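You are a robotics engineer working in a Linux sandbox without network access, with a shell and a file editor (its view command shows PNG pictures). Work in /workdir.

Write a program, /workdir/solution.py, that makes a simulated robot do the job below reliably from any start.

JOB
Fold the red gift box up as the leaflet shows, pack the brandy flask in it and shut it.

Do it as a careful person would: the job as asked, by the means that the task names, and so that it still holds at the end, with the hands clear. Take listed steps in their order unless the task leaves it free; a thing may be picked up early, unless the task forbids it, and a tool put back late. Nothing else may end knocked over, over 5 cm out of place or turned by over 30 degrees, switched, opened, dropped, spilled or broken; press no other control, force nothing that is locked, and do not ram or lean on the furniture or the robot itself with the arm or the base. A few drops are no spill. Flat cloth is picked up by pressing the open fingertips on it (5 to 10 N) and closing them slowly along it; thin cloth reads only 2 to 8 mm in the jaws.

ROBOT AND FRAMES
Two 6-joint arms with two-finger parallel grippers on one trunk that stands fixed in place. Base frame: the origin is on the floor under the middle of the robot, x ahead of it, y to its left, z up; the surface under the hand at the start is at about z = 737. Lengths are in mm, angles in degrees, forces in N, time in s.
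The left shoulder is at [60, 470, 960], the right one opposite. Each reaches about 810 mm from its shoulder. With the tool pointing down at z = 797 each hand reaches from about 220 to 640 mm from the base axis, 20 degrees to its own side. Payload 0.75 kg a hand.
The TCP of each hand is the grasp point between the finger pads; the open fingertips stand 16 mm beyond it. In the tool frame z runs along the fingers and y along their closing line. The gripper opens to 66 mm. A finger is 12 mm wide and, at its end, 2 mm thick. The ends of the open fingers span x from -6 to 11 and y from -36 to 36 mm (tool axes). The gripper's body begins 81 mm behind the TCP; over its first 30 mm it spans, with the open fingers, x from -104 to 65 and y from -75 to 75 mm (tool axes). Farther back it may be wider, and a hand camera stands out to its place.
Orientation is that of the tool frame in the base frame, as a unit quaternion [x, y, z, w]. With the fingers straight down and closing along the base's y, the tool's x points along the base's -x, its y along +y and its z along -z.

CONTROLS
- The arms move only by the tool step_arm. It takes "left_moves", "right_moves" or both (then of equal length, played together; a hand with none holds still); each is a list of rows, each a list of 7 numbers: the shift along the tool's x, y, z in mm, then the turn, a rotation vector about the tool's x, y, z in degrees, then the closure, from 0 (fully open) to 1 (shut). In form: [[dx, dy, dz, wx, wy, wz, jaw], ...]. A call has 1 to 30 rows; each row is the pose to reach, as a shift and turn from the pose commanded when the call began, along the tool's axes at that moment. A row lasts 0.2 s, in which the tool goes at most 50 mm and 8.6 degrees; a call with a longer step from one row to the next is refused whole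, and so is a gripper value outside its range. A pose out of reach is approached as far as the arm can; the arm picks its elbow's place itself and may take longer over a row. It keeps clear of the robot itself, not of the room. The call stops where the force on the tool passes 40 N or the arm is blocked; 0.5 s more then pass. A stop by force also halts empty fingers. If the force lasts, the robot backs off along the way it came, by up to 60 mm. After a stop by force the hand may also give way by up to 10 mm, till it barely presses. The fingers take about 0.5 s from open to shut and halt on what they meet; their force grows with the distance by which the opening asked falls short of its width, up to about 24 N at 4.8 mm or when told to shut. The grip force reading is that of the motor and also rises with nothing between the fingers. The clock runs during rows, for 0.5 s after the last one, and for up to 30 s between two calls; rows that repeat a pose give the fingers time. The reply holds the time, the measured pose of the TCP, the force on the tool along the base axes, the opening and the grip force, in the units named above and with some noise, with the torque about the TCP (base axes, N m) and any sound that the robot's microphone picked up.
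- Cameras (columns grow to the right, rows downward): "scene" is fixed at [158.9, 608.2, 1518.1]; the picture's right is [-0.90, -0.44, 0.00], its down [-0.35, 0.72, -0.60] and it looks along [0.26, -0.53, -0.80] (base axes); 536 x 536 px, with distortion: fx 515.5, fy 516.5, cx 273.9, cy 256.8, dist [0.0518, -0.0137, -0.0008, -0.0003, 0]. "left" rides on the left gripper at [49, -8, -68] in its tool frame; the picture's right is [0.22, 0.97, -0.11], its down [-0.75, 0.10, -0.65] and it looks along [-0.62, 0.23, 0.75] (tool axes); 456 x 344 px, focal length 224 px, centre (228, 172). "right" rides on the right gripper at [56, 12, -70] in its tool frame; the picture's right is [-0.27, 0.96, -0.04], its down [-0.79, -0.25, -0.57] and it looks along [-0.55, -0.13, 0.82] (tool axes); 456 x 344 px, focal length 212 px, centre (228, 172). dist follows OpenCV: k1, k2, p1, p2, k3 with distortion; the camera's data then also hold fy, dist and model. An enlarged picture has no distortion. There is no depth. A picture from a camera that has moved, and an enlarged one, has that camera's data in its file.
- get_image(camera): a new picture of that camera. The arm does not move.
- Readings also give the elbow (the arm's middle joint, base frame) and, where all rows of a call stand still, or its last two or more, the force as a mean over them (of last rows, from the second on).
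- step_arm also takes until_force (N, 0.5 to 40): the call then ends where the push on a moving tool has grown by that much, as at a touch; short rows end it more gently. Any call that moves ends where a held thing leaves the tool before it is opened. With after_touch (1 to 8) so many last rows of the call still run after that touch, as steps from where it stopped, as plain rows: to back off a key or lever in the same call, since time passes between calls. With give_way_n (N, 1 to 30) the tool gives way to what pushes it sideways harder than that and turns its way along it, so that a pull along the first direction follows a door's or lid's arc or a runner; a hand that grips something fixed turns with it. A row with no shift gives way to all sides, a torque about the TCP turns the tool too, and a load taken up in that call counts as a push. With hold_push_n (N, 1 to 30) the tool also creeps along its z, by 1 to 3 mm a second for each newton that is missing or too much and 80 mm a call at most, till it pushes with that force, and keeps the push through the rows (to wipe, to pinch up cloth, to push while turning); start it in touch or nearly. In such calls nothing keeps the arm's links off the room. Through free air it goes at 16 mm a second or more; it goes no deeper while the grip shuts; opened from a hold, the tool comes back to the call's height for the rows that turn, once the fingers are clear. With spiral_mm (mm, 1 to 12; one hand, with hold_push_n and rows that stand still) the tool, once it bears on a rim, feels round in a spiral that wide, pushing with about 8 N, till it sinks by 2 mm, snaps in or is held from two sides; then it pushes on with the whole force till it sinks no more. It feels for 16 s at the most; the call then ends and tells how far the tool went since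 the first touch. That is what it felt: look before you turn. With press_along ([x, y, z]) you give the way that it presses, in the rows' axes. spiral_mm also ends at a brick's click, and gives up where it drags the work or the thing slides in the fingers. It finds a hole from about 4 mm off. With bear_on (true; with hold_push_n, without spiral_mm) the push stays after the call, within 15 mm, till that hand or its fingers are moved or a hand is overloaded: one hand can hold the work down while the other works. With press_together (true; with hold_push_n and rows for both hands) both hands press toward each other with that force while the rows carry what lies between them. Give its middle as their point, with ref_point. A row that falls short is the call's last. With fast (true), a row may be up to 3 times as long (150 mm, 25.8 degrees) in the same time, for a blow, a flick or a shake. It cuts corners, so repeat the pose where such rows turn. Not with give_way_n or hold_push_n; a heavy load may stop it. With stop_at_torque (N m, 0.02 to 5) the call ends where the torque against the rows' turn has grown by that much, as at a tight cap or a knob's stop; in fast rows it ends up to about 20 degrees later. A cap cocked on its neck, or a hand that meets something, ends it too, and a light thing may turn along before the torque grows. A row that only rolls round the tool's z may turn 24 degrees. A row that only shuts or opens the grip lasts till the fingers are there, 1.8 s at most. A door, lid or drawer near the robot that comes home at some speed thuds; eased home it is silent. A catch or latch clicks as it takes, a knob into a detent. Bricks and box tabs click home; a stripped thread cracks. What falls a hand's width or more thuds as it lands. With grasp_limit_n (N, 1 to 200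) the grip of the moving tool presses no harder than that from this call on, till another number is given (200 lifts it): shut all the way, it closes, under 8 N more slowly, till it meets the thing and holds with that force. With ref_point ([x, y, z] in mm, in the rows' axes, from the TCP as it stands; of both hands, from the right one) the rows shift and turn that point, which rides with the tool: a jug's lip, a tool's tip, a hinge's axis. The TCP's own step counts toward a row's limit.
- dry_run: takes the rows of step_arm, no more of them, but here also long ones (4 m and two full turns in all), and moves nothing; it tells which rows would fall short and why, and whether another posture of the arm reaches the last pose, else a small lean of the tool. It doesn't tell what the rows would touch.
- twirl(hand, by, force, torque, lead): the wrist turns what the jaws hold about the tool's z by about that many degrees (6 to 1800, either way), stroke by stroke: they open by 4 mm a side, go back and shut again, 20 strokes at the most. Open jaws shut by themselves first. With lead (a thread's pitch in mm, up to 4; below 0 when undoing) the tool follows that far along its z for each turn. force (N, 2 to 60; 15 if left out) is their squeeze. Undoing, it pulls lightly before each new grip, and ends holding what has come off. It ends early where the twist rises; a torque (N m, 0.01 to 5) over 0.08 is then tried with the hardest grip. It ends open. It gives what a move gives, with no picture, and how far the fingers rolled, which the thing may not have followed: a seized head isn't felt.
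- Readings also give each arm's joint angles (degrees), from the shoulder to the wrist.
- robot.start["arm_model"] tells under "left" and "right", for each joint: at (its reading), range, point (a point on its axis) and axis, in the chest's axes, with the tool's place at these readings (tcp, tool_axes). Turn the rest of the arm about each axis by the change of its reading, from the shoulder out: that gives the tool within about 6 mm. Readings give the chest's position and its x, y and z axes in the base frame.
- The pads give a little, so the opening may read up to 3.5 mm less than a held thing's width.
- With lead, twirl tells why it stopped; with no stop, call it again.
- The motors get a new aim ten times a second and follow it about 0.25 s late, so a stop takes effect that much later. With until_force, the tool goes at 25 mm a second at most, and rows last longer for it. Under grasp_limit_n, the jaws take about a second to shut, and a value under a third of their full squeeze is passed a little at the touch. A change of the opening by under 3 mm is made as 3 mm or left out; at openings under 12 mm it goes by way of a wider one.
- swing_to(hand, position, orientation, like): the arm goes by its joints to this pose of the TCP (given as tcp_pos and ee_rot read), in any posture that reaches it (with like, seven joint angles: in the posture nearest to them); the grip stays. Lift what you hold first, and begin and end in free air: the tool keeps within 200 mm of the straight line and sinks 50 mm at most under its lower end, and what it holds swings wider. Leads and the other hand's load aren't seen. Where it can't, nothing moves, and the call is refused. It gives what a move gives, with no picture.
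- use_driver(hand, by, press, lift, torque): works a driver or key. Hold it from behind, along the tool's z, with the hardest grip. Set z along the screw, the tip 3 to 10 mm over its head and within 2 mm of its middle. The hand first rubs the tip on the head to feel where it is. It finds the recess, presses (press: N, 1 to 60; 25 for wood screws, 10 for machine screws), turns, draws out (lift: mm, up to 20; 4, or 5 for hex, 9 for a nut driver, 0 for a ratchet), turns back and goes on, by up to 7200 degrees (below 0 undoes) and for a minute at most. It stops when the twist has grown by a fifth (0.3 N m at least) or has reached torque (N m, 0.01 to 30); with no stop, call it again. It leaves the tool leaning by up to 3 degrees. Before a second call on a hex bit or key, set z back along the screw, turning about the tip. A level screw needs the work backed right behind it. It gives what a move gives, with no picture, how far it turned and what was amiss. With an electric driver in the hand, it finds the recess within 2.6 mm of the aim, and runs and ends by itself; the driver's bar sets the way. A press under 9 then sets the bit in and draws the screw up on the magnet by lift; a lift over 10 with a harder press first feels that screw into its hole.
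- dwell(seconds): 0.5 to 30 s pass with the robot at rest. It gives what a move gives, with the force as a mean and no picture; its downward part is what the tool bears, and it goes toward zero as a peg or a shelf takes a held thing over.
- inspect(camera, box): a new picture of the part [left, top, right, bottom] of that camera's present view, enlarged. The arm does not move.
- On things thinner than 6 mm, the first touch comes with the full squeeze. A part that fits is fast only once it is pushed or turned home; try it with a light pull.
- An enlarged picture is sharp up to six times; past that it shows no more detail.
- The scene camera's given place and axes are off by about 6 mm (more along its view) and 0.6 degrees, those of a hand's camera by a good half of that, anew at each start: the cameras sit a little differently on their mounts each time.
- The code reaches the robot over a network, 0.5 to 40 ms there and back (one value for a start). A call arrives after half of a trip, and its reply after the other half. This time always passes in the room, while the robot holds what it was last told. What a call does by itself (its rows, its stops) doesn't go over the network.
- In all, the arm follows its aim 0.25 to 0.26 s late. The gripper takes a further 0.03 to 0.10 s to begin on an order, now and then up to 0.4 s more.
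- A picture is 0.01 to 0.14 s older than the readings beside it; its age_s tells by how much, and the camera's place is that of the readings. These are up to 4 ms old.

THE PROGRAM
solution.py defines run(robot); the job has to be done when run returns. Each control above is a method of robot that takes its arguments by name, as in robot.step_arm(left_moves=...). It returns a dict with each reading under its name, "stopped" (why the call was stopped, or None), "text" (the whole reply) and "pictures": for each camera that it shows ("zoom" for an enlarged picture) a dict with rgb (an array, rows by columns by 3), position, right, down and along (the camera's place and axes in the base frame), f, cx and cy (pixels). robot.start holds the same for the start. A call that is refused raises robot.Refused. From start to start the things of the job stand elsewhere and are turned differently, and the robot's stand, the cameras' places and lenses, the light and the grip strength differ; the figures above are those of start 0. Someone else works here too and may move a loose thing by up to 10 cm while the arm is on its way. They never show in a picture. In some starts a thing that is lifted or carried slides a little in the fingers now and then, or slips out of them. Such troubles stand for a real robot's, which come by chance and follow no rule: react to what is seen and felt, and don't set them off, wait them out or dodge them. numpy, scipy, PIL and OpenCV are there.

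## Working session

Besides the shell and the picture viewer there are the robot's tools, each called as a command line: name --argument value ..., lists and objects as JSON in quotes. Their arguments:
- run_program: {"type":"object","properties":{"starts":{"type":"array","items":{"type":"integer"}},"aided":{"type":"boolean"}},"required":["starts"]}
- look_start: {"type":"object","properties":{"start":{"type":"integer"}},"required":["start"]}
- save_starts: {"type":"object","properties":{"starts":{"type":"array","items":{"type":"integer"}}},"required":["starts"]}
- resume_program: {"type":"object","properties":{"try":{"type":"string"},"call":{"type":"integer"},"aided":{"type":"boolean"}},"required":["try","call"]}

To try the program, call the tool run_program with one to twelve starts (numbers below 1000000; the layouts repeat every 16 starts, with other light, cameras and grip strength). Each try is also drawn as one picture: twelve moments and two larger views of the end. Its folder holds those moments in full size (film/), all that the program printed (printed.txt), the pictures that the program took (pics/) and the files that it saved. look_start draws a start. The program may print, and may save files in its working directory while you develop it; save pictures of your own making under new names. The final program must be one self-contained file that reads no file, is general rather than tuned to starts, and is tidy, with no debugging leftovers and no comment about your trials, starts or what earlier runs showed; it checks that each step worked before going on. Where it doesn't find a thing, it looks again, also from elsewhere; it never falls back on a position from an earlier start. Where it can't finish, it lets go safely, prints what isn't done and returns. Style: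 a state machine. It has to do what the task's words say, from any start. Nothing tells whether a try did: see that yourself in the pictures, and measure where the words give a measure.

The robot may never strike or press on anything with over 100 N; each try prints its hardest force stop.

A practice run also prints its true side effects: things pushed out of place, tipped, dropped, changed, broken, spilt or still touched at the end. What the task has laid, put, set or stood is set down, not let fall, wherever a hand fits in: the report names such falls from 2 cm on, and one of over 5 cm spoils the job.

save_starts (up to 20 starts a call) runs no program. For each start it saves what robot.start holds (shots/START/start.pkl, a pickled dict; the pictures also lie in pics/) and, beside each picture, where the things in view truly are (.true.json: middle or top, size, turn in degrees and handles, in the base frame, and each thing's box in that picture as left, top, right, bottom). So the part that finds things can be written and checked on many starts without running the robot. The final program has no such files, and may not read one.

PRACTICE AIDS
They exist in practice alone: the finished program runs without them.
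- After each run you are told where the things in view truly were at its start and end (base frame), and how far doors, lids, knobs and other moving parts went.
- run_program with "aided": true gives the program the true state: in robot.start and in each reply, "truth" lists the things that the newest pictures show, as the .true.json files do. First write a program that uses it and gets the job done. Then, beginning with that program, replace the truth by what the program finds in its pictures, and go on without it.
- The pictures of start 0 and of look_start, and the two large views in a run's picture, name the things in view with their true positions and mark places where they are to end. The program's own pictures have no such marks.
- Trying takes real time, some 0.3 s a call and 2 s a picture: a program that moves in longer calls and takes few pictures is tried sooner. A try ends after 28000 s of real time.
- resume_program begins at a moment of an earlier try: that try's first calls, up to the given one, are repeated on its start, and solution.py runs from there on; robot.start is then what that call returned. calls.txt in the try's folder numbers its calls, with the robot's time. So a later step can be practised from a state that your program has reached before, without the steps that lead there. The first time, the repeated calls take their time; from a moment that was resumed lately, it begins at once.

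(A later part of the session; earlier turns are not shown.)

```bash
cd /workdir && sed -n 1600,2030p solution.py
```

```text
        return max(routes, key=lambda route: route[0])[1]

    def nudge_route(self):
        """A hand and the way on which it pushes the blank's edge, so that a side flap comes within easy reach."""
        rim, routes = self.box.rim(), []
        middle, crowded = rim.points.mean(0), min(self.off_leaflet(rim.points), 10)
        for point, outward in zip(rim.points[::5], rim.outward[::5]):
            if gap_between((point + 30 * outward)[None], rim.points) < 27 or on_blank(
                    self.box.size, *self.box.local('left', point + 30 * outward)[:2]):
                continue
            hand = min(HANDS, key=lambda hand: norm(point - shoulder(hand)))
            tilt = np.clip((norm(point - shoulder(hand)) - 480) / 3, 0, 45)
            axes = turn(np.cross(outward, UP) * max(20 - tilt, 0)) @ tool(bearing(hand, point), tilt, 180)
            lever = point - middle
            spin = np.degrees(np.cross(outward, lever)[2] / (GYRATION ** 2 + lever @ lever))
            place, tip = self.box, point
            ways, room = [Way(tip + 16 * outward, axes, 0), Way(tip + 4 * outward, axes, 0, -UP)], 20
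            for distance in range(25, 151, 25):
                tip = tip - 25 * rz(spin * distance) @ outward
                turned = rz(spin * distance)
                place = place.moved(*(tip + turned @ (self.box.origin - point))[:2], self.box.yaw + spin * distance)
                ways.append(Way(tip + turned @ outward * 4, axes, 0, -UP))
                room = min(room, self.off_leaflet(place.rim().points) - crowded + 15, self.on_table(place.origin[None]) - 50,
                           self.on_table(np.array([ways[0].tip, tip])), self.ease(hand, ways[0], ways[-1]) + 5)
                if room < 10:
                    break
                gain = min(room, max(self.scoop_ease(place, scooper) for scooper in HANDS))
                routes.append((gain - norm([*(place.origin[:2] - [340, 0]), 4 * place.yaw]) / 30, hand, list(ways)))
        if not routes:
            raise Trouble('the flat box lies out of reach')
        return max(routes, key=lambda route: route[0])[1:]

    def shutting_ease(self, hand):
        other = OTHER[hand]
        return min(self.ease(hand, *(self.box.way(hand, *self.astride(lid)) for lid in (50, 64, 76))),
                   self.ease(other, self.box.way(other, *self.backstop((16, 10, 14)))) + 5)

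    def grip_ease(self, flask, grip):
        way = flask_way(flask, grip, OPEN)
        return min(self.ease(grip.hand, backed(way, 90), way), self.off_leaflet(hand_points(*way[:3])),
                   hand_distance(*way[:3], self.box.rim().points) + 10)

    def carrying_ease(self, flask, goal, grip):
        ways = [blend(flask_way(flask, grip, 54), flask_way(goal, grip, 54), t) for t in np.linspace(0, 1, 7)]
        return self.ease(grip.hand, *ways, backed(ways[-1], 90))

    def packing_grip(self, flask):
        """How easily, and by which grip, the right hand can bring the flask to the box."""
        beside = np.array([330, -225, flask.origin[2]])
        return max((min(self.grip_ease(flask, grip), self.carrying_ease(flask, Place(beside, 90 - grip.flip), grip)), grip)
                   for grip in (Grip('right', flip, 20, -15) for flip in (0, 180)))

    def flask_room(self, flask):
        """How far the flask lies from where the hands and the blank go."""
        x, y, _ = (flask_points(flask) - self.rolling.origin).T
        room = np.minimum(np.maximum(x - 125, np.abs(y) - 345), np.maximum(x - 290, np.abs(y) - 180)).min()
        return min(room, gap_between(flask_points(flask), self.box.rim().points) - 40)

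    def parking_move(self):
        """A grip and a place that bring the flask out of the way, or at least toward the right hand."""
        z, rim = self.box.origin[2], self.box.rim().points
        spots = [np.array([x, y, z]) for x in range(300, 600, 20) for y in range(-460, 0, 30)]
        places = [Place(spot, bearing('right', spot) + yaw) for spot in spots for yaw in range(-90, 90, 30)]
        merits = []
        for place in places:
            points = flask_points(place)
            if min(self.on_table(points), self.off_leaflet(points), gap_between(points, rim)) > 25:
                merits.append((min(self.packing_grip(place)[0], 15) + min(self.flask_room(place), 20) / 2, place))
        grips = [Grip(*grip) for grip in product(HANDS, (0, 180), (0, 20, 40, 54), (-15, -40))]
        grip = max(grips, key=lambda grip: min(self.grip_ease(self.flask, grip), 12) + 10 * (grip.hand == 'right')
                   - grip.tilt / 20 + grip.along / 8)
        least = min(self.ease(grip.hand, flask_way(self.flask, grip, 54)) - 2, 5)
        for _, place in sorted(merits, key=lambda merit: -merit[0]):
            for goal in (place, Place(place.origin, place.yaw + 180)):
                if self.carrying_ease(self.flask, goal, grip) >= least:
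                    return grip, goal
        raise Trouble('there is no place to put the flask aside')


# ---------------------------------------------------------------- the job

class Job(Planner):
    """The states of the job.  Each does its step, checks it and returns the name of the next state."""

    def __init__(self, robot):
        super().__init__(robot)
        self.state = next(iter(STATES))
        self.visits = dict.fromkeys(STATES, 0)
        self.rolling = None       # where the flat blank is rolled
        self.holder = None        # the hand that holds the front wall
        self.put_down = None      # how to get rid of what the hands carry
        self.open_sides = ['right', 'left']

    def require(self, crease, low, high):
        if not low <= self.box.angles[crease] <= high:
            raise Trouble(f'the {crease} crease stands at {self.box.angles[crease]:.0f} degrees')

    def lies_off(self, place, distance=15):
        return norm(self.box.origin - place.origin) > distance or abs(self.box.yaw - place.yaw) > 8

    def hold(self, hand, press=10, angle=91):
        """Have this hand, or none, hold the box down by its front wall."""
        if self.holder not in (hand, None):
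            self.leave_front_wall(self.holder, 20 if self.box.angles['right inner'] > 60 else 40)
            self.rest(self.holder)
            self.holder = None
        if hand is None:
            return
        fresh = self.holder is None
        if fresh:
            self.look(hand, {'front': 50} if 'front' in self.loose else {})
            self.take_front_wall(hand, self.work_place(False))
            self.holder = hand
        self.bear_on_front_wall(hand, press, angle)
        if fresh:
            self.look(OTHER[hand])

    def put_side_off(self, reason):
        """Leave a side wall till the other one is locked, which squares the box."""
        self.open_sides.reverse()
        raise Trouble(f'the {self.open_sides[-1]} side wall {reason}')

    def flask_lies_at(self, place):
        return self.flask and norm(self.flask.origin - place.origin) < 15 and abs(wrap(self.flask.yaw - place.yaw)) < 12

    def pick_flask(self, grip):
        """Come down on the flask, unless it has been moved meanwhile; tell whether it is in the hand."""
        hand, planned = grip.hand, self.flask
        self.look_at_flask(hand)
        if self.flask_lies_at(planned):
            planned = self.flask
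            self.rig.travel(**{hand: raised(backed(flask_way(planned, grip, OPEN), 60), 70)})
            self.rig.go(hand, [raised(backed(flask_way(planned, grip, OPEN), 12), 20)], 15)
            self.rig.settle(hand)
            if grip.tilt < 30:
                self.glance_at_flask(hand)
            if self.flask_lies_at(planned):
                way = flask_way(self.flask, grip, OPEN)
                self.rig.go(hand, [raised(way, 20), way], 6)
                self.rig.grip(hand, 50, 40, 0, 0)
                if 47 < self.rig.gap(hand) < 59 and self.rig.now(hand).tip[2] < way.tip[2] + 6:
                    self.rig.arms[hand].loaded, self.flask = True, None
                    self.put_down = partial(self.set_flask_down, hand, way)
                    self.carry_flask(hand, [raised(self.rig.aim(hand), 16)])
                    return True
                self.rig.grip(hand, OPEN, OPEN, OPEN)
            self.rig.go(hand, [raised(backed(self.rig.aim(hand), 50), 60)], 15)
            self.flask = self.flask or planned
            self.look_at_flask(hand)
        self.rest(hand)
        return False

    def carry_flask(self, hand, ways):
        self.rig.go(hand, [way._replace(push=2 * UP) for way in ways], 12)
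        if self.rig.gap(hand) < 40:
            raise Trouble('the flask slipped out of the fingers')

    def set_flask_down(self, hand, way, gap=OPEN):
        if self.rig.gap(hand) > 40:
            above = raised(way, max(self.rig.aim(hand).tip[2] - way.tip[2], 6))
            self.carry_flask(hand, [above._replace(gap=0)])
            self.rig.go(hand, [raised(way, 6)._replace(gap=0, push=2 * UP), way._replace(gap=0, push=-UP)], 6)
        self.rig.arms[hand].loaded, self.put_down = False, None
        self.rig.grip(hand, gap, gap, gap)

    def seek_flask(self):
        self.flask = self.flask or find_flask(self.look_round(), self.box.origin[2])
        if self.flask is None:
            raise Trouble('the flask was not found')

    def flask_is_packed(self):
        if self.flask is None:
            return False
        return (np.abs(self.box.local('left', flask_points(self.flask))[:, :2]) < self.box.halves[1::-1] + 4).all()

    def move_flask_aside(self):
        grip, place = self.parking_move()
        if self.pick_flask(grip):
            goal = flask_way(place, grip, 0)
            self.carry_flask(grip.hand, [raised(goal, 16)])
            self.set_flask_down(grip.hand, goal)
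            self.flask = place
            self.rig.go(grip.hand, [raised(backed(flask_way(place, grip, OPEN), 40), 80)], 15)
            self.rest(grip.hand)

    def take_flap(self, hand):
        """Pin the blank with the other hand, see that it has stayed, and pinch its side flap."""
        other, before = OTHER[hand], self.box
        self.press_down(other, self.pin_spot(self.box, other)[0])
        self.look(hand)
        if self.lies_off(before):
            raise Trouble('the box has been moved')
        self.pinch_flap(hand)
        self.withdraw(other)
        self.rig.go(other, [backed(raised(self.rig.aim(other), 50), 70)], 15)

    def nudge_blank(self):
        hand, ways = self.nudge_route()
        self.rig.travel(**{hand: raised(ways[0], 90)})
        self.rig.go(hand, [raised(ways[0], 12)], 15)
        self.rig.go(hand, ways, 6)
        self.rig.go(hand, [raised(blend(ways[-1], ways[-2], .4), 4), raised(ways[-2], 90)._replace(push=0 * UP)])
        self.look(hand)
        self.rest(hand)

    def lift_off(self, hand):
        """Open the fingers and draw them out, but not toward the robot's frame if that is near."""
        if self.rig.arms[hand].gap < max(12, self.rig.gap(hand) - 3):
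            self.rig.grip(hand, *[min(self.rig.gap(hand) + 16, OPEN)] * 3)
        aim = self.rig.aim(hand)._replace(push=0 * UP)
        least = aim.tip + [15 - beam_distance(hand_points(*aim[:3])), -np.inf, 0]
        ways = backed(raised(aim, 15), 45), backed(raised(aim, 70), 90)
        self.rig.go(hand, [way._replace(tip=np.maximum(way.tip, least)) for way in ways])

    def let_go(self):
        """Put down what is carried, open the fingers and take both hands away."""
        with suppress(Trouble):
            if self.put_down:
                self.put_down()
        for hand in sorted(HANDS, key=lambda hand: hand == self.holder):
            self.rig.arms[hand].loaded = False
            low = self.rig.now(hand).tip[2] < TABLE_Z + 190
            for step in (self.withdraw, self.lift_off) * int(low) + (self.rest,):
                with suppress(Trouble):
                    step(hand)
        self.holder = self.put_down = None

    def advance(self):
        """Run the present state; after any trouble, let go and take stock before it is tried again."""
        self.visits[self.state] += 1
        try:
            self.state = STATES[self.state](self)
        except Trouble as trouble:
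            print(f'{self.state}: {trouble}')
            self.let_go()
            with suppress(Trouble):
                if self.box:
                    hand = 'left' if self.box.origin[1] > 100 else 'right'
                    self.look(hand, {crease: self.box.angles[crease] for crease in self.loose})
                    self.rest(hand)

    # ------------------------------------------------------------ states

    def find_things(self):
        self.survey()
        self.rolling = self.work_place(True)
        return 'clear the table'

    def clear_table(self):
        self.seek_flask()
        if self.flask_room(self.flask) > 0 and self.packing_grip(self.flask)[0] > 5:
            return 'fetch the blank'
        self.move_flask_aside()
        return 'clear the table'

    def fetch_blank(self):
        hand = max(HANDS, key=lambda hand: self.scoop_ease(self.box, hand))
        if self.scoop_ease(self.box, hand) < 8:
            self.nudge_blank()
            return 'fetch the blank'
        self.take_flap(hand)
        self.rest(OTHER[hand])
        self.slide_blank(hand, self.slide_route(hand))
        self.look(hand, {hand + ' outer': 7, hand + ' inner': 8})
        return 'raise the long walls'

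    def raise_long_walls(self):
        if self.lies_off(self.rolling, 35):
            return 'fetch the blank'
        first = min(HANDS, key=self.box.flap_lift)
        self.take_flap(first)
        self.pinch_flap(OTHER[first])
        self.box = self.box.moved(*self.rolling.origin[:2], 0)
        self.loose = [crease for crease in CREASES if not crease.endswith('top')]
        self.put_down = partial(self.lay_blank, self.work_place(False))
        self.roll_blank()
        self.put_down()
        self.put_down = None
        self.rest('left')
        self.look('right', {'front': 42, 'back': 75, 'lid': 2, 'left inner': 10, 'right inner': 10})
        self.require('front', 25, 100)
        self.require('back', 60, 100)
        return 'fold the left ears'

    def fold_ears(self, hand):
        for end, ear in ((-1, hand + ' front ear'), (1, hand + ' back ear')):
            for _ in range(3):
                if self.box.angles[ear] < 79:
                    self.hold(OTHER[hand], angle=86)
                    self.wipe_ear(hand, end)
                    self.look(hand, {ear: 88})
            self.require(ear, 70, 120)
        return 'fold the right ears' if hand == 'left' else 'fold the side walls'

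    def fold_side(self):
        hand = self.open_sides[0]
        self.hold(OTHER[hand])
        outer, top, inner = (f'{hand} {crease}' for crease in ('outer', 'top', 'inner'))
        locked = ['front', 'back', outer, top, inner, hand + ' front ear', hand + ' back ear']
        if self.box.angles[outer] < 70:
            self.rig.heard = ''
            if self.box.kink(hand) < 50:
                self.kink_side(hand)
                self.look(hand, {outer: 20, top: 77})
            if self.box.kink(hand) < 50:
                self.put_side_off('did not keep its kink')
            self.raise_side(hand)
        elif 'click' not in self.rig.heard:
            self.straddle_side(hand)
        if 'click' not in self.rig.heard:
            self.roll_side(hand)
            self.latch_side(hand)
        if 'click' not in self.rig.heard:
            self.put_side_off('did not click home')
        self.box = self.box.folded(dict.fromkeys(locked, 90))
        self.look(hand, {outer: 90})
        self.require(outer, 70, 110)
        self.press_home(hand)
        self.box = self.box.folded(dict.fromkeys(locked, 90))
        self.loose = [crease for crease in self.loose if crease not in locked]
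        self.open_sides.remove(hand)
        self.rig.heard = ''
        return 'fold the side walls' if self.open_sides else 'fold the tuck'

    def crease_tuck(self):
        self.hold('right', 15)
        self.look('left')
        if self.box.angles['tuck'] < 55 or self.box.angles['lid'] > -20:
            self.fold_tuck('left')
            self.look('left', {'lid': -33, 'tuck': 72})
        self.require('lid', -50, -20)
        self.require('tuck', 55, 100)
        return 'fold the left wing'

    def crease_wing(self, hand):
        self.hold(OTHER[hand], 15)
        self.twist_wing(hand)
        self.look(hand, {hand + ' wing': 58})
        self.require(hand + ' wing', 42, 90)
        return 'fold the right wing' if hand == 'left' else 'pack the flask'

    def pack_flask(self):
        self.hold(None)
        self.seek_flask()
        if self.flask_is_packed():
            return 'guide the wings in'
        ease, grip = self.packing_grip(self.flask)
        if ease < 0:
            self.move_flask_aside()
        elif self.pick_flask(grip):
            def over(x, y, z, gap=0):
                place = Place(self.box.origin + self.box.side_axes('right') @ [x, y, CARD + z], self.box.yaw + 90 - grip.flip)
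                return flask_way(place, grip, gap)

            h = self.box.size[2]
            self.carry_flask('right', [over(-25, 240, 16)])
            self.put_down = partial(self.set_flask_down, 'right', over(-25, 240, -CARD))
            self.look('left')
            self.rest('left')
            self.carry_flask('right', [over(-25, 200, h + 22), over(-25, 0, h + 22), over(-8, 0, h + 5)])
            self.rig.settle('right')
            self.carry_flask('right', [over(0, 0, 12)])
            self.set_flask_down('right', over(1, 0, 0), 60)
            self.rig.go('right', [over(-8, 0, h + 10, 60)])
            self.flask = Place(self.box.origin, self.box.yaw + 90 - grip.flip)
            self.glance_at_flask('right')
            self.rig.go('right', [over(-40, 30, 100, 60), over(-40, 200, 130, 60)], 15)
        return 'pack the flask'

    def tuck_wings(self):
        self.look('right')
        if self.box.angles['lid'] < 0 and self.lies_off(self.work_place(False)):
            self.hold('right')
            self.hold(None)
            return 'guide the wings in'
        self.guide_wings()
        self.require('lid', 44, 70)
        self.set_lid()
        self.rest('left')
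        self.look('right', {'lid': 46, 'left wing': 86, 'right wing': 86})
        self.require('lid', 36, 95)
        return 'shut the lid'

    def shut_box(self):
        if self.box.angles['lid'] < 36:
            return 'guide the wings in'
        hand = max(HANDS, key=self.shutting_ease)
        self.back_up(OTHER[hand])
        self.look(hand)
        self.ready(hand, tool(-90, 22, 180), 30, (-40, 120, 170))
        if self.box.angles['lid'] < 68:
            self.insert_tuck(hand)
        self.press_lid(hand)
        self.withdraw(OTHER[hand], (15, 15, 20), (10, 150, 80))
        self.rest(*HANDS)
        self.box = self.box.folded({'tuck': 88, 'left wing': 88, 'right wing': 88})
        self.look('right', {'lid': 92})
        self.require('lid', max(91.5 - self.visits[self.state], 87), 100)
        return None


STATES = {'find the things': Job.find_things,
          'clear the table': Job.clear_table,
          'fetch the blank': Job.fetch_blank,
          'raise the long walls': Job.raise_long_walls,
          'fold the left ears': lambda job: job.fold_ears('left'),
          'fold the right ears': lambda job: job.fold_ears('right'),
          'fold the side walls': Job.fold_side,
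          'fold the tuck': Job.crease_tuck,
          'fold the left wing': lambda job: job.crease_wing('left'),
          'fold the right wing': lambda job: job.crease_wing('right'),
          'pack the flask': Job.pack_flask,
          'guide the wings in': Job.tuck_wings,
          'shut the lid': Job.shut_box}

MOST_VISITS = 9


def run(robot):
    job = Job(robot)
    try:
        while job.state and job.visits[job.state] < MOST_VISITS:
            job.advance()
    finally:
        job.let_go()
    if job.state:
        names = list(STATES)
        print('Not done:', ', '.join(names[names.index(job.state):]))
    else:
        print('The flask is packed and the box is shut.')
```

run_program --starts '[225,226,227,229,230,231,233,234,235,237,238,239]'

```text
start 225: the program ran to its end; ended at 1217 s after 554 calls; force stops 0; side effects: none; picture: runs/087_start225/film.png
truly, at the start (base frame, mm): red gift box middle [386.0, -28.0, 744.0], turned -104.0 degrees; brandy flask middle [417.0, -240.0, 755.0], turned -163.0 degrees; red gift box inside top [390.0, -29.0, 745.0], turned -104.0 degrees; red gift box right inner wall middle [346.0, -191.0, 744.0], turned to 0.0 degrees (shut 90.0, open 0.0); red gift box right back ear middle [427.0, -154.0, 744.0], turned to 0.0 degrees (shut 90.0, open 0.0); red gift box right wall top middle [352.0, -167.0, 744.0], turned to 0.0 degrees (shut 90.0, open 0.0); red gift box right lid wing middle [500.0, -158.0, 744.0], turned to 0.0 degrees (shut 90.0, open 0.0); red gift box right outer wall middle [358.0, -142.0, 744.0], turned to -0.0 degrees (shut 90.0, open 0.0); red gift box left front ear middle [345.0, 97.0, 744.0], turned to -0.0 degrees (shut 90.0, open 0.0); red gift box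 right front ear middle [291.0, -120.0, 744.0], turned to -0.0 degrees (shut 90.0, open 0.0); red gift box left outer wall middle [414.0, 85.0, 744.0], turned to -0.0 degrees (shut 90.0, open 0.0); red gift box left wall top middle [420.0, 110.0, 744.0], turned to 0.0 degrees (shut 90.0, open 0.0); red gift box left inner wall middle [426.0, 134.0, 744.0], turned to 0.0 degrees (shut 90.0, open 0.0); red gift box front wall middle [317.0, -11.0, 744.0], turned to 0.0 degrees (shut 90.0, open 0.0); red gift box back wall middle [456.0, -46.0, 744.0], turned to -0.0 degrees (shut 90.0, open 0.0); red gift box lid middle [523.0, -62.0, 744.0], turned to -0.0 degrees (shut 90.0, open 0.0)
truly, at the end (base frame, mm): red gift box middle [333.0, 30.0, 744.0], turned -75.0 degrees; brandy flask middle [335.0, 25.0, 758.0], turned 103.0 degrees; red gift box inside top [336.0, 31.0, 745.0], turned -75.0 degrees; red gift box right wall top middle [356.0, -58.0, 788.0], turned to 92.0 degrees (shut 90.0, open 0.0); red gift box right front ear middle [329.0, -65.0, 765.0], turned to 89.4 degrees (shut 90.0, open 0.0); red gift box right outer wall middle [357.0, -61.0, 766.0], turned to 89.4 degrees (shut 90.0, open 0.0)
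truly, parts that move: red gift box right inner wall turns from 90 (shut) to 0 (open) degrees: 0 at the start, -0.8 to 119.7 on the way, 87.2 at the end; red gift box right back ear turns from 90 (shut) to 0 (open) degrees: 0 at the start, -4.4 to 147.8 on the way, 89.4 at the end; red gift box right wall top turns from 90 (shut) to 0 (open) degrees: 0 at the start, -2.3 to 136.9 on the way, 92 at the end; red gift box right lid wing turns from 90 (shut) to 0 (open) degrees: 0 at the start, -1.5 to 105.5 on the way, 88.3 at the end; red gift box right outer wall turns from 90 (shut) to 0 (open) degrees: -0 at the start, -1.9 to 90.5 on the way, 89.4 at the end; red gift box left front ear turns from 90 (shut) to 0 (open) degrees: -0 at the start, -0 to 152.8 on the way, 89.4 at the end; red gift box right front ear turns from 90 (shut) to 0 (open) degrees: -0 at the start, -0 to 152.8 on the way, 89.4 at the end; red gift box left outer wall turns from 90 (shut) to 0 (open) degrees: -0 at the start, -10.7 to 90.5 on the way, 89.4 at the end
The flask is packed and the box is shut.

start 226: the program ran to its end; ended at 1450 s after 624 calls; force stops 8, the hardest at 40 N; side effects: none; picture: runs/087_start226/film.png
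truly, at the start (base frame, mm): red gift box middle [344.0, 239.0, 746.0], turned -71.0 degrees; brandy flask middle [519.0, -239.0, 757.0], turned -21.0 degrees; red gift box inside top [348.0, 240.0, 748.0], turned -71.0 degrees; red gift box back wall middle [423.0, 265.0, 746.0], turned to -0.0 degrees (shut 90.0, open 0.0); red gift box lid middle [499.0, 291.0, 746.0], turned to -0.0 degrees (shut 90.0, open 0.0); red gift box left lid wing middle [470.0, 383.0, 746.0], turned to 0.0 degrees (shut 90.0, open 0.0); red gift box left back ear middle [386.0, 368.0, 746.0], turned to 0.0 degrees (shut 90.0, open 0.0); red gift box tuck flap middle [572.0, 315.0, 746.0], turned to -0.0 degrees (shut 90.0, open 0.0); red gift box left outer wall middle [307.0, 349.0, 746.0], turned to -0.0 degrees (shut 90.0, open 0.0); red gift box right lid wing middle [531.0, 199.0, 746.0], turned to 0.0 degrees (shut 90.0, open 0.0); red gift box left wall top middle [298.0, 378.0, 746.0], turned to -0.0 degrees (shut 90.0, open 0.0); red gift box right back ear middle [456.0, 161.0, 746.0], turned to 0.0 degrees (shut 90.0, open 0.0); red gift box left inner wall middle [288.0, 406.0, 746.0], turned to -0.0 degrees (shut 90.0, open 0.0); red gift box right outer wall middle [381.0, 129.0, 746.0], turned to -0.0 degrees (shut 90.0, open 0.0); red gift box front wall middle [266.0, 213.0, 746.0], turned to 0.0 degrees (shut 90.0, open 0.0); red gift box left front ear middle [233.0, 317.0, 746.0], turned to -0.0 degrees (shut 90.0, open 0.0)
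truly, at the end (base frame, mm): red gift box middle [372.0, -9.0, 746.0], turned -92.0 degrees; brandy flask middle [516.0, -348.0, 757.0], turned 75.0 degrees; red gift box inside top [376.0, -9.0, 748.0], turned -92.0 degrees; red gift box right lid wing middle [419.0, -108.0, 856.0], turned to 1.1 degrees (shut 90.0, open 0.0); red gift box right wall top middle [368.0, -94.0, 801.0], turned to 81.3 degrees (shut 90.0, open 0.0); red gift box tuck flap middle [417.0, -11.0, 931.0], turned to 0.2 degrees (shut 90.0, open 0.0); red gift box right outer wall middle [368.0, -98.0, 774.0], turned to 89.5 degrees (shut 90.0, open 0.0); red gift box right front ear middle [337.0, -93.0, 772.0], turned to 89.5 degrees (shut 90.0, open 0.0); red gift box right inner wall middle [368.0, -90.0, 775.0], turned to 97.8 degrees (shut 90.0, open 0.0); red gift box lid middle [424.0, -11.0, 854.0], turned to 6.3 degrees (shut 90.0, open 0.0)
truly, parts that move: red gift box back wall turns from 90 (shut) to 0 (open) degrees: -0 at the start, -0.1 to 137.1 on the way, 88.6 at the end; red gift box lid turns from 90 (shut) to 0 (open) degrees: -0 at the start, -0 to 12.9 on the way, 6.3 at the end; red gift box left lid wing turns from 90 (shut) to 0 (open) degrees: 0 at the start, -0.2 to 90.5 on the way, 64.3 at the end; red gift box left back ear turns from 90 (shut) to 0 (open) degrees: 0 at the start, -3.7 to 151 on the way, 88.7 at the end; red gift box tuck flap turns from 90 (shut) to 0 (open) degrees: -0 at the start, -0 to 1.4 on the way, 0.2 at the end; red gift box left outer wall turns from 90 (shut) to 0 (open) degrees: -0 at the start, -6.1 to 91.1 on the way, 51.5 at the end; red gift box right lid wing turns from 90 (shut) to 0 (open) degrees: 0 at the start, 0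 to 2.1 on the way, 1.1 at the end; red gift box left wall top turns from 90 (shut) to 0 (open) degrees: -0 at the start, -3.1 to 25.3 on the way, 19.2 at the end
fold the side walls: stopped in row 30 (left hand): the force on the tool passed its limit at 40 N (the readings are from after the stop); the commanded pose is now the measured one
fold the side walls: stopped in row 28 (left hand): the force on the tool passed its limit at 40 N (the readings are from after the stop); the commanded pose is now the measured one
fold the side walls: stopped in row 29 (left hand): the force on the tool passed its limit at 40 N (the readings are from after the stop); the commanded pose is now the measured one
fold the side walls: stopped in row 30 (left hand): the force on the tool passed its limit at 40 N (the readings are from after the stop); the commanded pose is now the measured one
fold the side walls: stopped in row 30 (left hand): the force on the tool passed its limit at 40 N (the readings are from after the stop); the commanded pose is now the measured one
fold the side walls: stopped in row 30 (left hand): the force on the tool passed its limit at 40 N (the readings are from after the stop); the commanded pose is now the measured one
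fold the side walls: stopped in row 30 (left hand): the force on the tool passed its limit at 40 N (the readings are from after the stop); the commanded pose is now the measured one
fold the side walls: stopped in row 30 (left hand): the force on the tool passed its limit at 40 N (the readings are from after the stop); the commanded pose is now the measured one
Not done: fold the side walls, fold the tuck, fold the left wing, fold the right wing, pack the flask, guide the wings in, shut the lid

start 227: the program ran to its end; ended at 557 s after 293 calls; force stops 0; side effects: none; picture: runs/087_start227/film.png
truly, at the start (base frame, mm): red gift box middle [276.0, 203.0, 743.0], turned -75.0 degrees; brandy flask middle [449.0, 6.0, 754.0], turned 12.0 degrees; red gift box inside top [280.0, 204.0, 745.0], turned -75.0 degrees; red gift box left back ear middle [323.0, 328.0, 743.0], turned to 0.0 degrees (shut 90.0, open 0.0); red gift box left lid wing middle [405.0, 339.0, 743.0], turned to 0.0 degrees (shut 90.0, open 0.0); red gift box left wall top middle [237.0, 343.0, 743.0], turned to -0.0 degrees (shut 90.0, open 0.0); red gift box left inner wall middle [230.0, 372.0, 743.0], turned to -0.0 degrees (shut 90.0, open 0.0); red gift box left outer wall middle [245.0, 314.0, 743.0], turned to -0.0 degrees (shut 90.0, open 0.0); red gift box back wall middle [354.0, 225.0, 743.0], turned to -0.0 degrees (shut 90.0, open 0.0); red gift box lid middle [429.0, 246.0, 743.0], turned to -0.0 degrees (shut 90.0, open 0.0); red gift box tuck flap middle [502.0, 265.0, 743.0], turned to -0.0 degrees (shut 90.0, open 0.0); red gift box front wall middle [199.0, 182.0, 743.0], turned to 0.0 degrees (shut 90.0, open 0.0); red gift box right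 lid wing middle [456.0, 153.0, 743.0], turned to 0.0 degrees (shut 90.0, open 0.0); red gift box right back ear middle [381.0, 120.0, 743.0], turned to 0.0 degrees (shut 90.0, open 0.0); red gift box right outer wall middle [306.0, 92.0, 743.0], turned to -0.0 degrees (shut 90.0, open 0.0); red gift box right wall top middle [314.0, 63.0, 743.0], turned to -0.0 degrees (shut 90.0, open 0.0)
truly, at the end (base frame, mm): red gift box middle [254.0, 240.0, 743.0], turned -84.0 degrees; brandy flask middle [581.0, -243.0, 754.0], turned -5.0 degrees; red gift box inside top [258.0, 241.0, 745.0], turned -84.0 degrees; red gift box left inner wall middle [236.0, 414.0, 743.0], turned to 0.0 degrees (shut 90.0, open 0.0); red gift box left wall top middle [239.0, 385.0, 743.0], turned to 0.0 degrees (shut 90.0, open 0.0); red gift box left back ear middle [321.0, 356.0, 743.0], turned to 0.1 degrees (shut 90.0, open 0.0); red gift box left outer wall middle [242.0, 355.0, 743.0], turned to 0.0 degrees (shut 90.0, open 0.0); red gift box left lid wing middle [404.0, 353.0, 743.0], turned to 0.1 degrees (shut 90.0, open 0.0); red gift box left front ear middle [164.0, 340.0, 743.0], turned to 0.1 degrees (shut 90.0, open 0.0)
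truly, parts that move: red gift box left back ear turns from 90 (shut) to 0 (open) degrees: 0 at the start, 0 to 0.1 on the way, 0.1 at the end; red gift box left lid wing turns from 90 (shut) to 0 (open) degrees: 0 at the start, 0 to 0.1 on the way, 0.1 at the end; red gift box left wall top turns from 90 (shut) to 0 (open) degrees: -0 at the start, -0 to -0 on the way, 0 at the end; red gift box left inner wall turns from 90 (shut) to 0 (open) degrees: -0 at the start, -0 to -0 on the way, 0 at the end; red gift box left outer wall turns from 90 (shut) to 0 (open) degrees: -0 at the start, -0 to 0.1 on the way, 0 at the end; red gift box back wall turns from 90 (shut) to 0 (open) degrees: -0 at the start, -0 to -0 on the way, -0 at the end; red gift box lid turns from 90 (shut) to 0 (open) degrees: -0 at the start, -0 to -0 on the way, 0 at the end; red gift box tuck flap turns from 90 (shut) to 0 (open) degrees: -0 at the start, -0 to -0 on the way, 0 at the end
fetch the blank: the card is not flat between the fingers of the right hand
fetch the blank: the card is not flat between the fingers of the right hand
Not done: fetch the blank, raise the long walls, fold the left ears, fold the right ears, fold the side walls, fold the tuck, fold the left wing, fold the right wing, pack the flask, guide the wings in, shut the lid

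start 229: the program ran to its end; ended at 566 s after 334 calls; force stops 0; side effects: none; picture: runs/087_start229/film.png
truly, at the start (base frame, mm): red gift box middle [345.0, 131.0, 749.0], turned -54.0 degrees; brandy flask middle [611.0, -40.0, 760.0], turned -65.0 degrees; red gift box inside top [348.0, 133.0, 751.0], turned -54.0 degrees; red gift box left lid wing middle [407.0, 293.0, 749.0], turned to 0.0 degrees (shut 90.0, open 0.0); red gift box left back ear middle [339.0, 261.0, 749.0], turned to 0.0 degrees (shut 90.0, open 0.0); red gift box tuck flap middle [517.0, 257.0, 749.0], turned to -0.0 degrees (shut 90.0, open 0.0); red gift box lid middle [462.0, 217.0, 749.0], turned to -0.0 degrees (shut 90.0, open 0.0); leaflet middle [680.0, 387.0, 880.0], turned -75.0 degrees; red gift box back wall middle [404.0, 175.0, 749.0], turned to -0.0 degrees (shut 90.0, open 0.0); red gift box left wall top middle [263.0, 242.0, 749.0], turned to 0.0 degrees (shut 90.0, open 0.0); red gift box left inner wall middle [248.0, 263.0, 749.0], turned to 0.0 degrees (shut 90.0, open 0.0); red gift box left outer wall middle [278.0, 222.0, 749.0], turned to -0.0 degrees (shut 90.0, open 0.0); red gift box right lid wing middle [518.0, 142.0, 749.0], turned to 0.0 degrees (shut 90.0, open 0.0); red gift box left front ear middle [223.0, 176.0, 749.0], turned to -0.0 degrees (shut 90.0, open 0.0); red gift box right back ear middle [467.0, 87.0, 749.0], turned to 0.0 degrees (shut 90.0, open 0.0); red gift box front wall middle [286.0, 88.0, 749.0], turned to 0.0 degrees (shut 90.0, open 0.0)
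truly, at the end (base frame, mm): red gift box middle [345.0, 131.0, 749.0], turned -54.0 degrees; brandy flask middle [429.0, -187.0, 760.0], turned -78.0 degrees; red gift box inside top [348.0, 133.0, 751.0], turned -54.0 degrees; red gift box left lid wing middle [407.0, 293.0, 749.0], turned to 0.0 degrees (shut 90.0, open 0.0)
truly, parts that move: red gift box left lid wing turns from 90 (shut) to 0 (open) degrees: 0 at the start, 0 to 0 on the way, 0 at the end; red gift box left back ear turns from 90 (shut) to 0 (open) degrees: 0 at the start, 0 to 0 on the way, 0 at the end; red gift box tuck flap turns from 90 (shut) to 0 (open) degrees: -0 at the start, -0 to -0 on the way, -0 at the end; red gift box lid turns from 90 (shut) to 0 (open) degrees: -0 at the start, -0 to -0 on the way, -0 at the end; red gift box back wall turns from 90 (shut) to 0 (open) degrees: -0 at the start, -0 to -0 on the way, -0 at the end; red gift box left wall top turns from 90 (shut) to 0 (open) degrees: 0 at the start, 0 to 0 on the way, 0 at the end; red gift box left inner wall turns from 90 (shut) to 0 (open) degrees: 0 at the start, 0 to 0 on the way, 0 at the end; red gift box left outer wall turns from 90 (shut) to 0 (open) degrees: -0 at the start, -0 to -0 on the way, -0 at the end
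clear the table: the flask was not found
clear the table: the flask was not found
clear the table: the flask was not found
clear the table: the flask was not found
clear the table: the flask was not found
clear the table: the flask was not found
clear the table: the flask was not found
Not done: clear the table, fetch the blank, raise the long walls, fold the left ears, fold the right ears, fold the side walls, fold the tuck, fold the left wing, fold the right wing, pack the flask, guide the wings in, shut the lid

start 230: the program ran to its end; ended at 1243 s after 566 calls; force stops 0; side effects: none; picture: runs/087_start230/film.png
truly, at the start (base frame, mm): red gift box middle [430.0, 172.0, 734.0], turned -68.0 degrees; brandy flask middle [504.0, -69.0, 745.0], turned 79.0 degrees; red gift box inside top [434.0, 174.0, 736.0], turned -68.0 degrees; red gift box left back ear middle [456.0, 303.0, 734.0], turned to 0.0 degrees (shut 90.0, open 0.0); red gift box left outer wall middle [387.0, 282.0, 734.0], turned to -0.0 degrees (shut 90.0, open 0.0); red gift box left wall top middle [377.0, 307.0, 734.0], turned to 0.0 degrees (shut 90.0, open 0.0); red gift box left inner wall middle [368.0, 331.0, 734.0], turned to 0.0 degrees (shut 90.0, open 0.0); red gift box left lid wing middle [530.0, 319.0, 734.0], turned to 0.0 degrees (shut 90.0, open 0.0); red gift box back wall middle [499.0, 200.0, 734.0], turned to -0.0 degrees (shut 90.0, open 0.0); red gift box left front ear middle [322.0, 250.0, 734.0], turned to -0.0 degrees (shut 90.0, open 0.0); red gift box lid middle [565.0, 226.0, 734.0], turned to -0.0 degrees (shut 90.0, open 0.0); red gift box front wall middle [362.0, 146.0, 734.0], turned to 0.0 degrees (shut 90.0, open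 0.0); red gift box right front ear middle [405.0, 41.0, 734.0], turned to -0.0 degrees (shut 90.0, open 0.0); red gift box tuck flap middle [629.0, 251.0, 734.0], turned to 0.0 degrees (shut 90.0, open 0.0); red gift box right back ear middle [539.0, 94.0, 734.0], turned to 0.0 degrees (shut 90.0, open 0.0); red gift box right lid wing middle [603.0, 134.0, 734.0], turned to 0.0 degrees (shut 90.0, open 0.0)
truly, at the end (base frame, mm): red gift box middle [350.0, 49.0, 734.0], turned -79.0 degrees; red gift box inside top [353.0, 49.0, 736.0], turned -79.0 degrees
truly, parts that move: red gift box left back ear turns from 90 (shut) to 0 (open) degrees: 0 at the start, -4.6 to 147.8 on the way, 89.4 at the end; red gift box left outer wall turns from 90 (shut) to 0 (open) degrees: -0 at the start, -9 to 90.5 on the way, 89.4 at the end; red gift box left wall top turns from 90 (shut) to 0 (open) degrees: 0 at the start, -1.7 to 137.3 on the way, 94.9 at the end; red gift box left inner wall turns from 90 (shut) to 0 (open) degrees: 0 at the start, -0.6 to 95.8 on the way, 84.2 at the end; red gift box left lid wing turns from 90 (shut) to 0 (open) degrees: 0 at the start, -1 to 132 on the way, 88.5 at the end; red gift box back wall turns from 90 (shut) to 0 (open) degrees: -0 at the start, -0 to 137.6 on the way, 91.5 at the end; red gift box left front ear turns from 90 (shut) to 0 (open) degrees: -0 at the start, -0 to 150.5 on the way, 89.4 at the end; red gift box lid turns from 90 (shut) to 0 (open) degrees: -0 at the start, -56.2 to 91.3 on the way, 91.3 at the end
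The flask is packed and the box is shut.

start 231: the program ran to its end; ended at 1336 s after 588 calls; force stops 0; side effects: none; picture: runs/087_start231/film.png
truly, at the start (base frame, mm): red gift box middle [256.0, 6.0, 746.0], turned -129.0 degrees; brandy flask middle [244.0, -251.0, 757.0], turned -52.0 degrees; red gift box inside top [259.0, 4.0, 747.0], turned -129.0 degrees; red gift box left outer wall middle [330.0, 96.0, 746.0], turned to -0.0 degrees (shut 90.0, open 0.0); red gift box left back ear middle [380.0, 46.0, 746.0], turned to 0.0 degrees (shut 90.0, open 0.0); red gift box left wall top middle [348.0, 118.0, 746.0], turned to 0.0 degrees (shut 90.0, open 0.0); red gift box left inner wall middle [365.0, 138.0, 746.0], turned to 0.0 degrees (shut 90.0, open 0.0); red gift box left front ear middle [271.0, 136.0, 746.0], turned to -0.0 degrees (shut 90.0, open 0.0); red gift box back wall middle [312.0, -40.0, 746.0], turned to -0.0 degrees (shut 90.0, open 0.0); red gift box left lid wing middle [429.0, -9.0, 746.0], turned to 0.0 degrees (shut 90.0, open 0.0); red gift box front wall middle [201.0, 51.0, 746.0], turned to 0.0 degrees (shut 90.0, open 0.0); red gift box lid middle [366.0, -84.0, 746.0], turned to -0.0 degrees (shut 90.0, open 0.0); red gift box tuck flap middle [417.0, -127.0, 746.0], turned to -0.0 degrees (shut 90.0, open 0.0); red gift box right lid wing middle [304.0, -161.0, 746.0], turned to 0.0 degrees (shut 90.0, open 0.0); red gift box right back ear middle [241.0, -124.0, 746.0], turned to 0.0 degrees (shut 90.0, open 0.0); leaflet middle [660.0, 146.0, 877.0], turned -103.0 degrees
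truly, at the end (base frame, mm): red gift box middle [333.0, 19.0, 746.0], turned -81.0 degrees; brandy flask middle [334.0, 18.0, 760.0], turned -79.0 degrees; red gift box inside top [337.0, 19.0, 747.0], turned -81.0 degrees; red gift box right wall top middle [348.0, -70.0, 794.0], turned to 94.0 degrees (shut 90.0, open 0.0); red gift box right front ear middle [321.0, -74.0, 769.0], turned to 89.4 degrees (shut 90.0, open 0.0); red gift box right outer wall middle [349.0, -73.0, 770.0], turned to 89.4 degrees (shut 90.0, open 0.0); red gift box right inner wall middle [348.0, -66.0, 770.0], turned to 85.2 degrees (shut 90.0, open 0.0); red gift box right lid wing middle [347.0, -62.0, 775.0], turned to 88.6 degrees (shut 90.0, open 0.0); red gift box right back ear middle [374.0, -65.0, 768.0], turned to 89.4 degrees (shut 90.0, open 0.0)
truly, parts that move: red gift box left outer wall turns from 90 (shut) to 0 (open) degrees: -0 at the start, -6.9 to 90.5 on the way, 89.4 at the end; red gift box left back ear turns from 90 (shut) to 0 (open) degrees: 0 at the start, -5 to 148.3 on the way, 89.4 at the end; red gift box left wall top turns from 90 (shut) to 0 (open) degrees: 0 at the start, -0.8 to 135 on the way, 94.5 at the end; red gift box left inner wall turns from 90 (shut) to 0 (open) degrees: 0 at the start, -1.2 to 107.8 on the way, 85.1 at the end; red gift box left front ear turns from 90 (shut) to 0 (open) degrees: -0 at the start, -0 to 152.8 on the way, 89.4 at the end; red gift box back wall turns from 90 (shut) to 0 (open) degrees: -0 at the start, -0 to 138 on the way, 91.6 at the end; red gift box left lid wing turns from 90 (shut) to 0 (open) degrees: 0 at the start, 0 to 111.8 on the way, 88.2 at the end; red gift box front wall turns from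 90 (shut) to 0 (open) degrees: 0 at the start, 0 to 91.1 on the way, 88.9 at the end
The flask is packed and the box is shut.

start 233: the program ran to its end; ended at 1252 s after 573 calls; force stops 0; side effects: none; picture: runs/087_start233/film.png
truly, at the start (base frame, mm): red gift box middle [356.0, 178.0, 739.0], turned -134.0 degrees; brandy flask middle [286.0, -142.0, 750.0], turned -27.0 degrees; red gift box inside top [359.0, 175.0, 741.0], turned -134.0 degrees; red gift box front wall middle [297.0, 234.0, 739.0], turned to 0.0 degrees (shut 90.0, open 0.0); red gift box left front ear middle [374.0, 312.0, 739.0], turned to -0.0 degrees (shut 90.0, open 0.0); red gift box right back ear middle [337.0, 44.0, 739.0], turned to 0.0 degrees (shut 90.0, open 0.0); red gift box left outer wall middle [435.0, 261.0, 739.0], turned to -0.0 degrees (shut 90.0, open 0.0); red gift box right inner wall middle [236.0, 54.0, 739.0], turned to 0.0 degrees (shut 90.0, open 0.0); red gift box right wall top middle [256.0, 74.0, 739.0], turned to -0.0 degrees (shut 90.0, open 0.0); red gift box left wall top middle [455.0, 281.0, 739.0], turned to -0.0 degrees (shut 90.0, open 0.0); red gift box right outer wall middle [276.0, 95.0, 739.0], turned to -0.0 degrees (shut 90.0, open 0.0); red gift box right lid wing middle [405.0, -4.0, 739.0], turned to 0.0 degrees (shut 90.0, open 0.0); red gift box back wall middle [414.0, 121.0, 739.0], turned to -0.0 degrees (shut 90.0, open 0.0); red gift box left inner wall middle [475.0, 302.0, 739.0], turned to 0.0 degrees (shut 90.0, open 0.0); red gift box right front ear middle [222.0, 154.0, 739.0], turned to -0.0 degrees (shut 90.0, open 0.0); red gift box left back ear middle [489.0, 202.0, 739.0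], turned to 0.0 degrees (shut 90.0, open 0.0)
truly, at the end (base frame, mm): red gift box middle [341.0, 24.0, 739.0], turned -78.0 degrees; red gift box inside top [346.0, 25.0, 741.0], turned -78.0 degrees; red gift box right wall top middle [359.0, -60.0, 791.0], turned to 86.0 degrees (shut 90.0, open 0.0); red gift box right front ear middle [327.0, -66.0, 764.0], turned to 89.5 degrees (shut 90.0, open 0.0); red gift box right outer wall middle [359.0, -63.0, 765.0], turned to 89.5 degrees (shut 90.0, open 0.0)
truly, parts that move: red gift box front wall turns from 90 (shut) to 0 (open) degrees: 0 at the start, 0 to 91.2 on the way, 89 at the end; red gift box left front ear turns from 90 (shut) to 0 (open) degrees: -0 at the start, -0 to 155.1 on the way, 89.5 at the end; red gift box right back ear turns from 90 (shut) to 0 (open) degrees: 0 at the start, -3.4 to 148.5 on the way, 89.5 at the end; red gift box left outer wall turns from 90 (shut) to 0 (open) degrees: -0 at the start, -5.7 to 90.5 on the way, 89.5 at the end; red gift box right inner wall turns from 90 (shut) to 0 (open) degrees: 0 at the start, 0 to 123 on the way, 93.5 at the end; red gift box right wall top turns from 90 (shut) to 0 (open) degrees: -0 at the start, -2.6 to 130.8 on the way, 86 at the end; red gift box left wall top turns from 90 (shut) to 0 (open) degrees: -0 at the start, -0.1 to 125.3 on the way, 93.6 at the end; red gift box right outer wall turns from 90 (shut) to 0 (open) degrees: -0 at the start, -5.8 to 90.6 on the way, 89.5 at the end
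The flask is packed and the box is shut.

start 234: the program ran to its end; ended at 1264 s after 567 calls; force stops 0; side effects: none; picture: runs/087_start234/film.png
truly, at the start (base frame, mm): red gift box middle [320.0, 106.0, 735.0], turned -48.0 degrees; brandy flask middle [334.0, -264.0, 746.0], turned 29.0 degrees; red gift box inside top [323.0, 108.0, 736.0], turned -48.0 degrees; red gift box back wall middle [377.0, 157.0, 735.0], turned to -0.0 degrees (shut 90.0, open 0.0); red gift box front wall middle [264.0, 54.0, 735.0], turned to 0.0 degrees (shut 90.0, open 0.0); red gift box left outer wall middle [244.0, 189.0, 735.0], turned to -0.0 degrees (shut 90.0, open 0.0); red gift box left back ear middle [303.0, 236.0, 735.0], turned to 0.0 degrees (shut 90.0, open 0.0); red gift box right outer wall middle [396.0, 22.0, 735.0], turned to -0.0 degrees (shut 90.0, open 0.0); red gift box left wall top middle [226.0, 209.0, 735.0], turned to 0.0 degrees (shut 90.0, open 0.0); red gift box right back ear middle [449.0, 76.0, 735.0], turned to 0.0 degrees (shut 90.0, open 0.0); red gift box lid middle [432.0, 208.0, 735.0], turned to -0.0 degrees (shut 90.0, open 0.0); red gift box right front ear middle [338.0, -25.0, 735.0], turned to -0.0 degrees (shut 90.0, open 0.0); red gift box right wall top middle [415.0, 2.0, 735.0], turned to 0.0 degrees (shut 90.0, open 0.0); red gift box left inner wall middle [208.0, 228.0, 735.0], turned to 0.0 degrees (shut 90.0, open 0.0); red gift box left lid wing middle [369.0, 278.0, 735.0], turned to 0.0 degrees (shut 90.0, open 0.0); red gift box right lid wing middle [497.0, 139.0, 735.0], turned to 0.0 degrees (shut 90.0, open 0.0)
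truly, at the end (base frame, mm): red gift box middle [340.0, 38.0, 735.0], turned -77.0 degrees; red gift box inside top [344.0, 39.0, 736.0], turned -77.0 degrees
truly, parts that move: red gift box back wall turns from 90 (shut) to 0 (open) degrees: -0 at the start, -0 to 137 on the way, 91.6 at the end; red gift box front wall turns from 90 (shut) to 0 (open) degrees: 0 at the start, 0 to 91.1 on the way, 89 at the end; red gift box left outer wall turns from 90 (shut) to 0 (open) degrees: -0 at the start, -4.8 to 90.5 on the way, 89.4 at the end; red gift box left back ear turns from 90 (shut) to 0 (open) degrees: 0 at the start, -3.6 to 153.3 on the way, 89.5 at the end; red gift box right outer wall turns from 90 (shut) to 0 (open) degrees: -0 at the start, -5.9 to 90.5 on the way, 89.4 at the end; red gift box left wall top turns from 90 (shut) to 0 (open) degrees: 0 at the start, -1.9 to 136.1 on the way, 95 at the end; red gift box right back ear turns from 90 (shut) to 0 (open) degrees: 0 at the start, -3.6 to 147.9 on the way, 89.5 at the end; red gift box lid turns from 90 (shut) to 0 (open) degrees: -0 at the start, -57.1 to 91.1 on the way, 91.1 at the end
The flask is packed and the box is shut.

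start 235: the program ran to its end; ended at 1234 s after 552 calls; force stops 0; side effects: none; picture: runs/087_start235/film.png
truly, at the start (base frame, mm): red gift box middle [348.0, 141.0, 746.0], turned -94.0 degrees; brandy flask middle [360.0, -122.0, 757.0], turned 92.0 degrees; red gift box inside top [351.0, 141.0, 747.0], turned -94.0 degrees; red gift box right inner wall middle [334.0, -33.0, 746.0], turned to 0.0 degrees (shut 90.0, open 0.0); red gift box right wall top middle [336.0, -6.0, 746.0], turned to 0.0 degrees (shut 90.0, open 0.0); red gift box right outer wall middle [339.0, 21.0, 746.0], turned to -0.0 degrees (shut 90.0, open 0.0); red gift box left inner wall middle [361.0, 315.0, 746.0], turned to 0.0 degrees (shut 90.0, open 0.0); red gift box right back ear middle [408.0, 23.0, 746.0], turned to 0.0 degrees (shut 90.0, open 0.0); red gift box left wall top middle [359.0, 289.0, 746.0], turned to 0.0 degrees (shut 90.0, open 0.0); red gift box left back ear middle [425.0, 249.0, 746.0], turned to 0.0 degrees (shut 90.0, open 0.0); red gift box right front ear middle [270.0, 33.0, 746.0], turned to -0.0 degrees (shut 90.0, open 0.0); red gift box left outer wall middle [357.0, 262.0, 746.0], turned to -0.0 degrees (shut 90.0, open 0.0); red gift box left lid wing middle [495.0, 232.0, 746.0], turned to 0.0 degrees (shut 90.0, open 0.0); red gift box left front ear middle [288.0, 260.0, 746.0], turned to -0.0 degrees (shut 90.0, open 0.0); red gift box right lid wing middle [479.0, 28.0, 746.0], turned to 0.0 degrees (shut 90.0, open 0.0); red gift box back wall middle [418.0, 136.0, 746.0], turned to -0.0 degrees (shut 90.0, open 0.0)
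truly, at the end (base frame, mm): red gift box middle [329.0, 44.0, 746.0], turned -89.0 degrees; red gift box inside top [332.0, 44.0, 747.0], turned -89.0 degrees; red gift box right wall top middle [330.0, -50.0, 793.0], turned to 94.2 degrees (shut 90.0, open 0.0)
truly, parts that move: red gift box right inner wall turns from 90 (shut) to 0 (open) degrees: 0 at the start, -0.6 to 118.8 on the way, 85.1 at the end; red gift box right wall top turns from 90 (shut) to 0 (open) degrees: 0 at the start, -0.9 to 137.2 on the way, 94.2 at the end; red gift box right outer wall turns from 90 (shut) to 0 (open) degrees: -0 at the start, -4.2 to 90.4 on the way, 89.4 at the end; red gift box left inner wall turns from 90 (shut) to 0 (open) degrees: 0 at the start, 0 to 109.8 on the way, 85 at the end; red gift box right back ear turns from 90 (shut) to 0 (open) degrees: 0 at the start, -4.3 to 144.7 on the way, 89.4 at the end; red gift box left wall top turns from 90 (shut) to 0 (open) degrees: 0 at the start, -3.2 to 135.1 on the way, 94.3 at the end; red gift box left back ear turns from 90 (shut) to 0 (open) degrees: 0 at the start, -4.3 to 144.6 on the way, 89.4 at the end; red gift box right front ear turns from 90 (shut) to 0 (open) degrees: -0 at the start, -0 to 155.2 on the way, 89.4 at the end
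The flask is packed and the box is shut.

start 237: the program ran to its end; ended at 1231 s after 548 calls; force stops 0; side effects: none; picture: runs/087_start237/film.png
truly, at the start (base frame, mm): red gift box middle [325.0, 136.0, 743.0], turned -106.0 degrees; brandy flask middle [273.0, -199.0, 754.0], turned 48.0 degrees; red gift box inside top [329.0, 135.0, 744.0], turned -106.0 degrees; red gift box left wall top middle [365.0, 278.0, 743.0], turned to -0.0 degrees (shut 90.0, open 0.0); red gift box left outer wall middle [357.0, 249.0, 743.0], turned to -0.0 degrees (shut 90.0, open 0.0); red gift box left inner wall middle [373.0, 305.0, 743.0], turned to 0.0 degrees (shut 90.0, open 0.0); red gift box left front ear middle [283.0, 262.0, 743.0], turned to -0.0 degrees (shut 90.0, open 0.0); red gift box right inner wall middle [277.0, -33.0, 743.0], turned to 0.0 degrees (shut 90.0, open 0.0); red gift box left back ear middle [427.0, 222.0, 743.0], turned to 0.0 degrees (shut 90.0, open 0.0); red gift box right wall top middle [285.0, -6.0, 743.0], turned to -0.0 degrees (shut 90.0, open 0.0); red gift box right back ear middle [367.0, 10.0, 743.0], turned to 0.0 degrees (shut 90.0, open 0.0); red gift box right outer wall middle [293.0, 23.0, 743.0], turned to -0.0 degrees (shut 90.0, open 0.0); red gift box right lid wing middle [445.0, -1.0, 743.0], turned to 0.0 degrees (shut 90.0, open 0.0); red gift box front wall middle [252.0, 157.0, 743.0], turned to 0.0 degrees (shut 90.0, open 0.0); red gift box back wall middle [399.0, 115.0, 743.0], turned to -0.0 degrees (shut 90.0, open 0.0); red gift box left lid wing middle [499.0, 190.0, 743.0], turned to 0.0 degrees (shut 90.0, open 0.0)
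truly, at the end (base frame, mm): red gift box middle [336.0, 7.0, 743.0], turned -82.0 degrees; brandy flask middle [336.0, 9.0, 757.0], turned 99.0 degrees; red gift box inside top [340.0, 8.0, 744.0], turned -82.0 degrees; red gift box right wall top middle [348.0, -81.0, 795.0], turned to 94.0 degrees (shut 90.0, open 0.0); red gift box right outer wall middle [349.0, -84.0, 769.0], turned to 89.5 degrees (shut 90.0, open 0.0); red gift box right front ear middle [319.0, -85.0, 768.0], turned to 89.4 degrees (shut 90.0, open 0.0); red gift box right lid wing middle [347.0, -73.0, 774.0], turned to 88.7 degrees (shut 90.0, open 0.0); red gift box right inner wall middle [348.0, -77.0, 769.0], turned to 85.3 degrees (shut 90.0, open 0.0); red gift box right back ear middle [376.0, -77.0, 767.0], turned to 89.4 degrees (shut 90.0, open 0.0)
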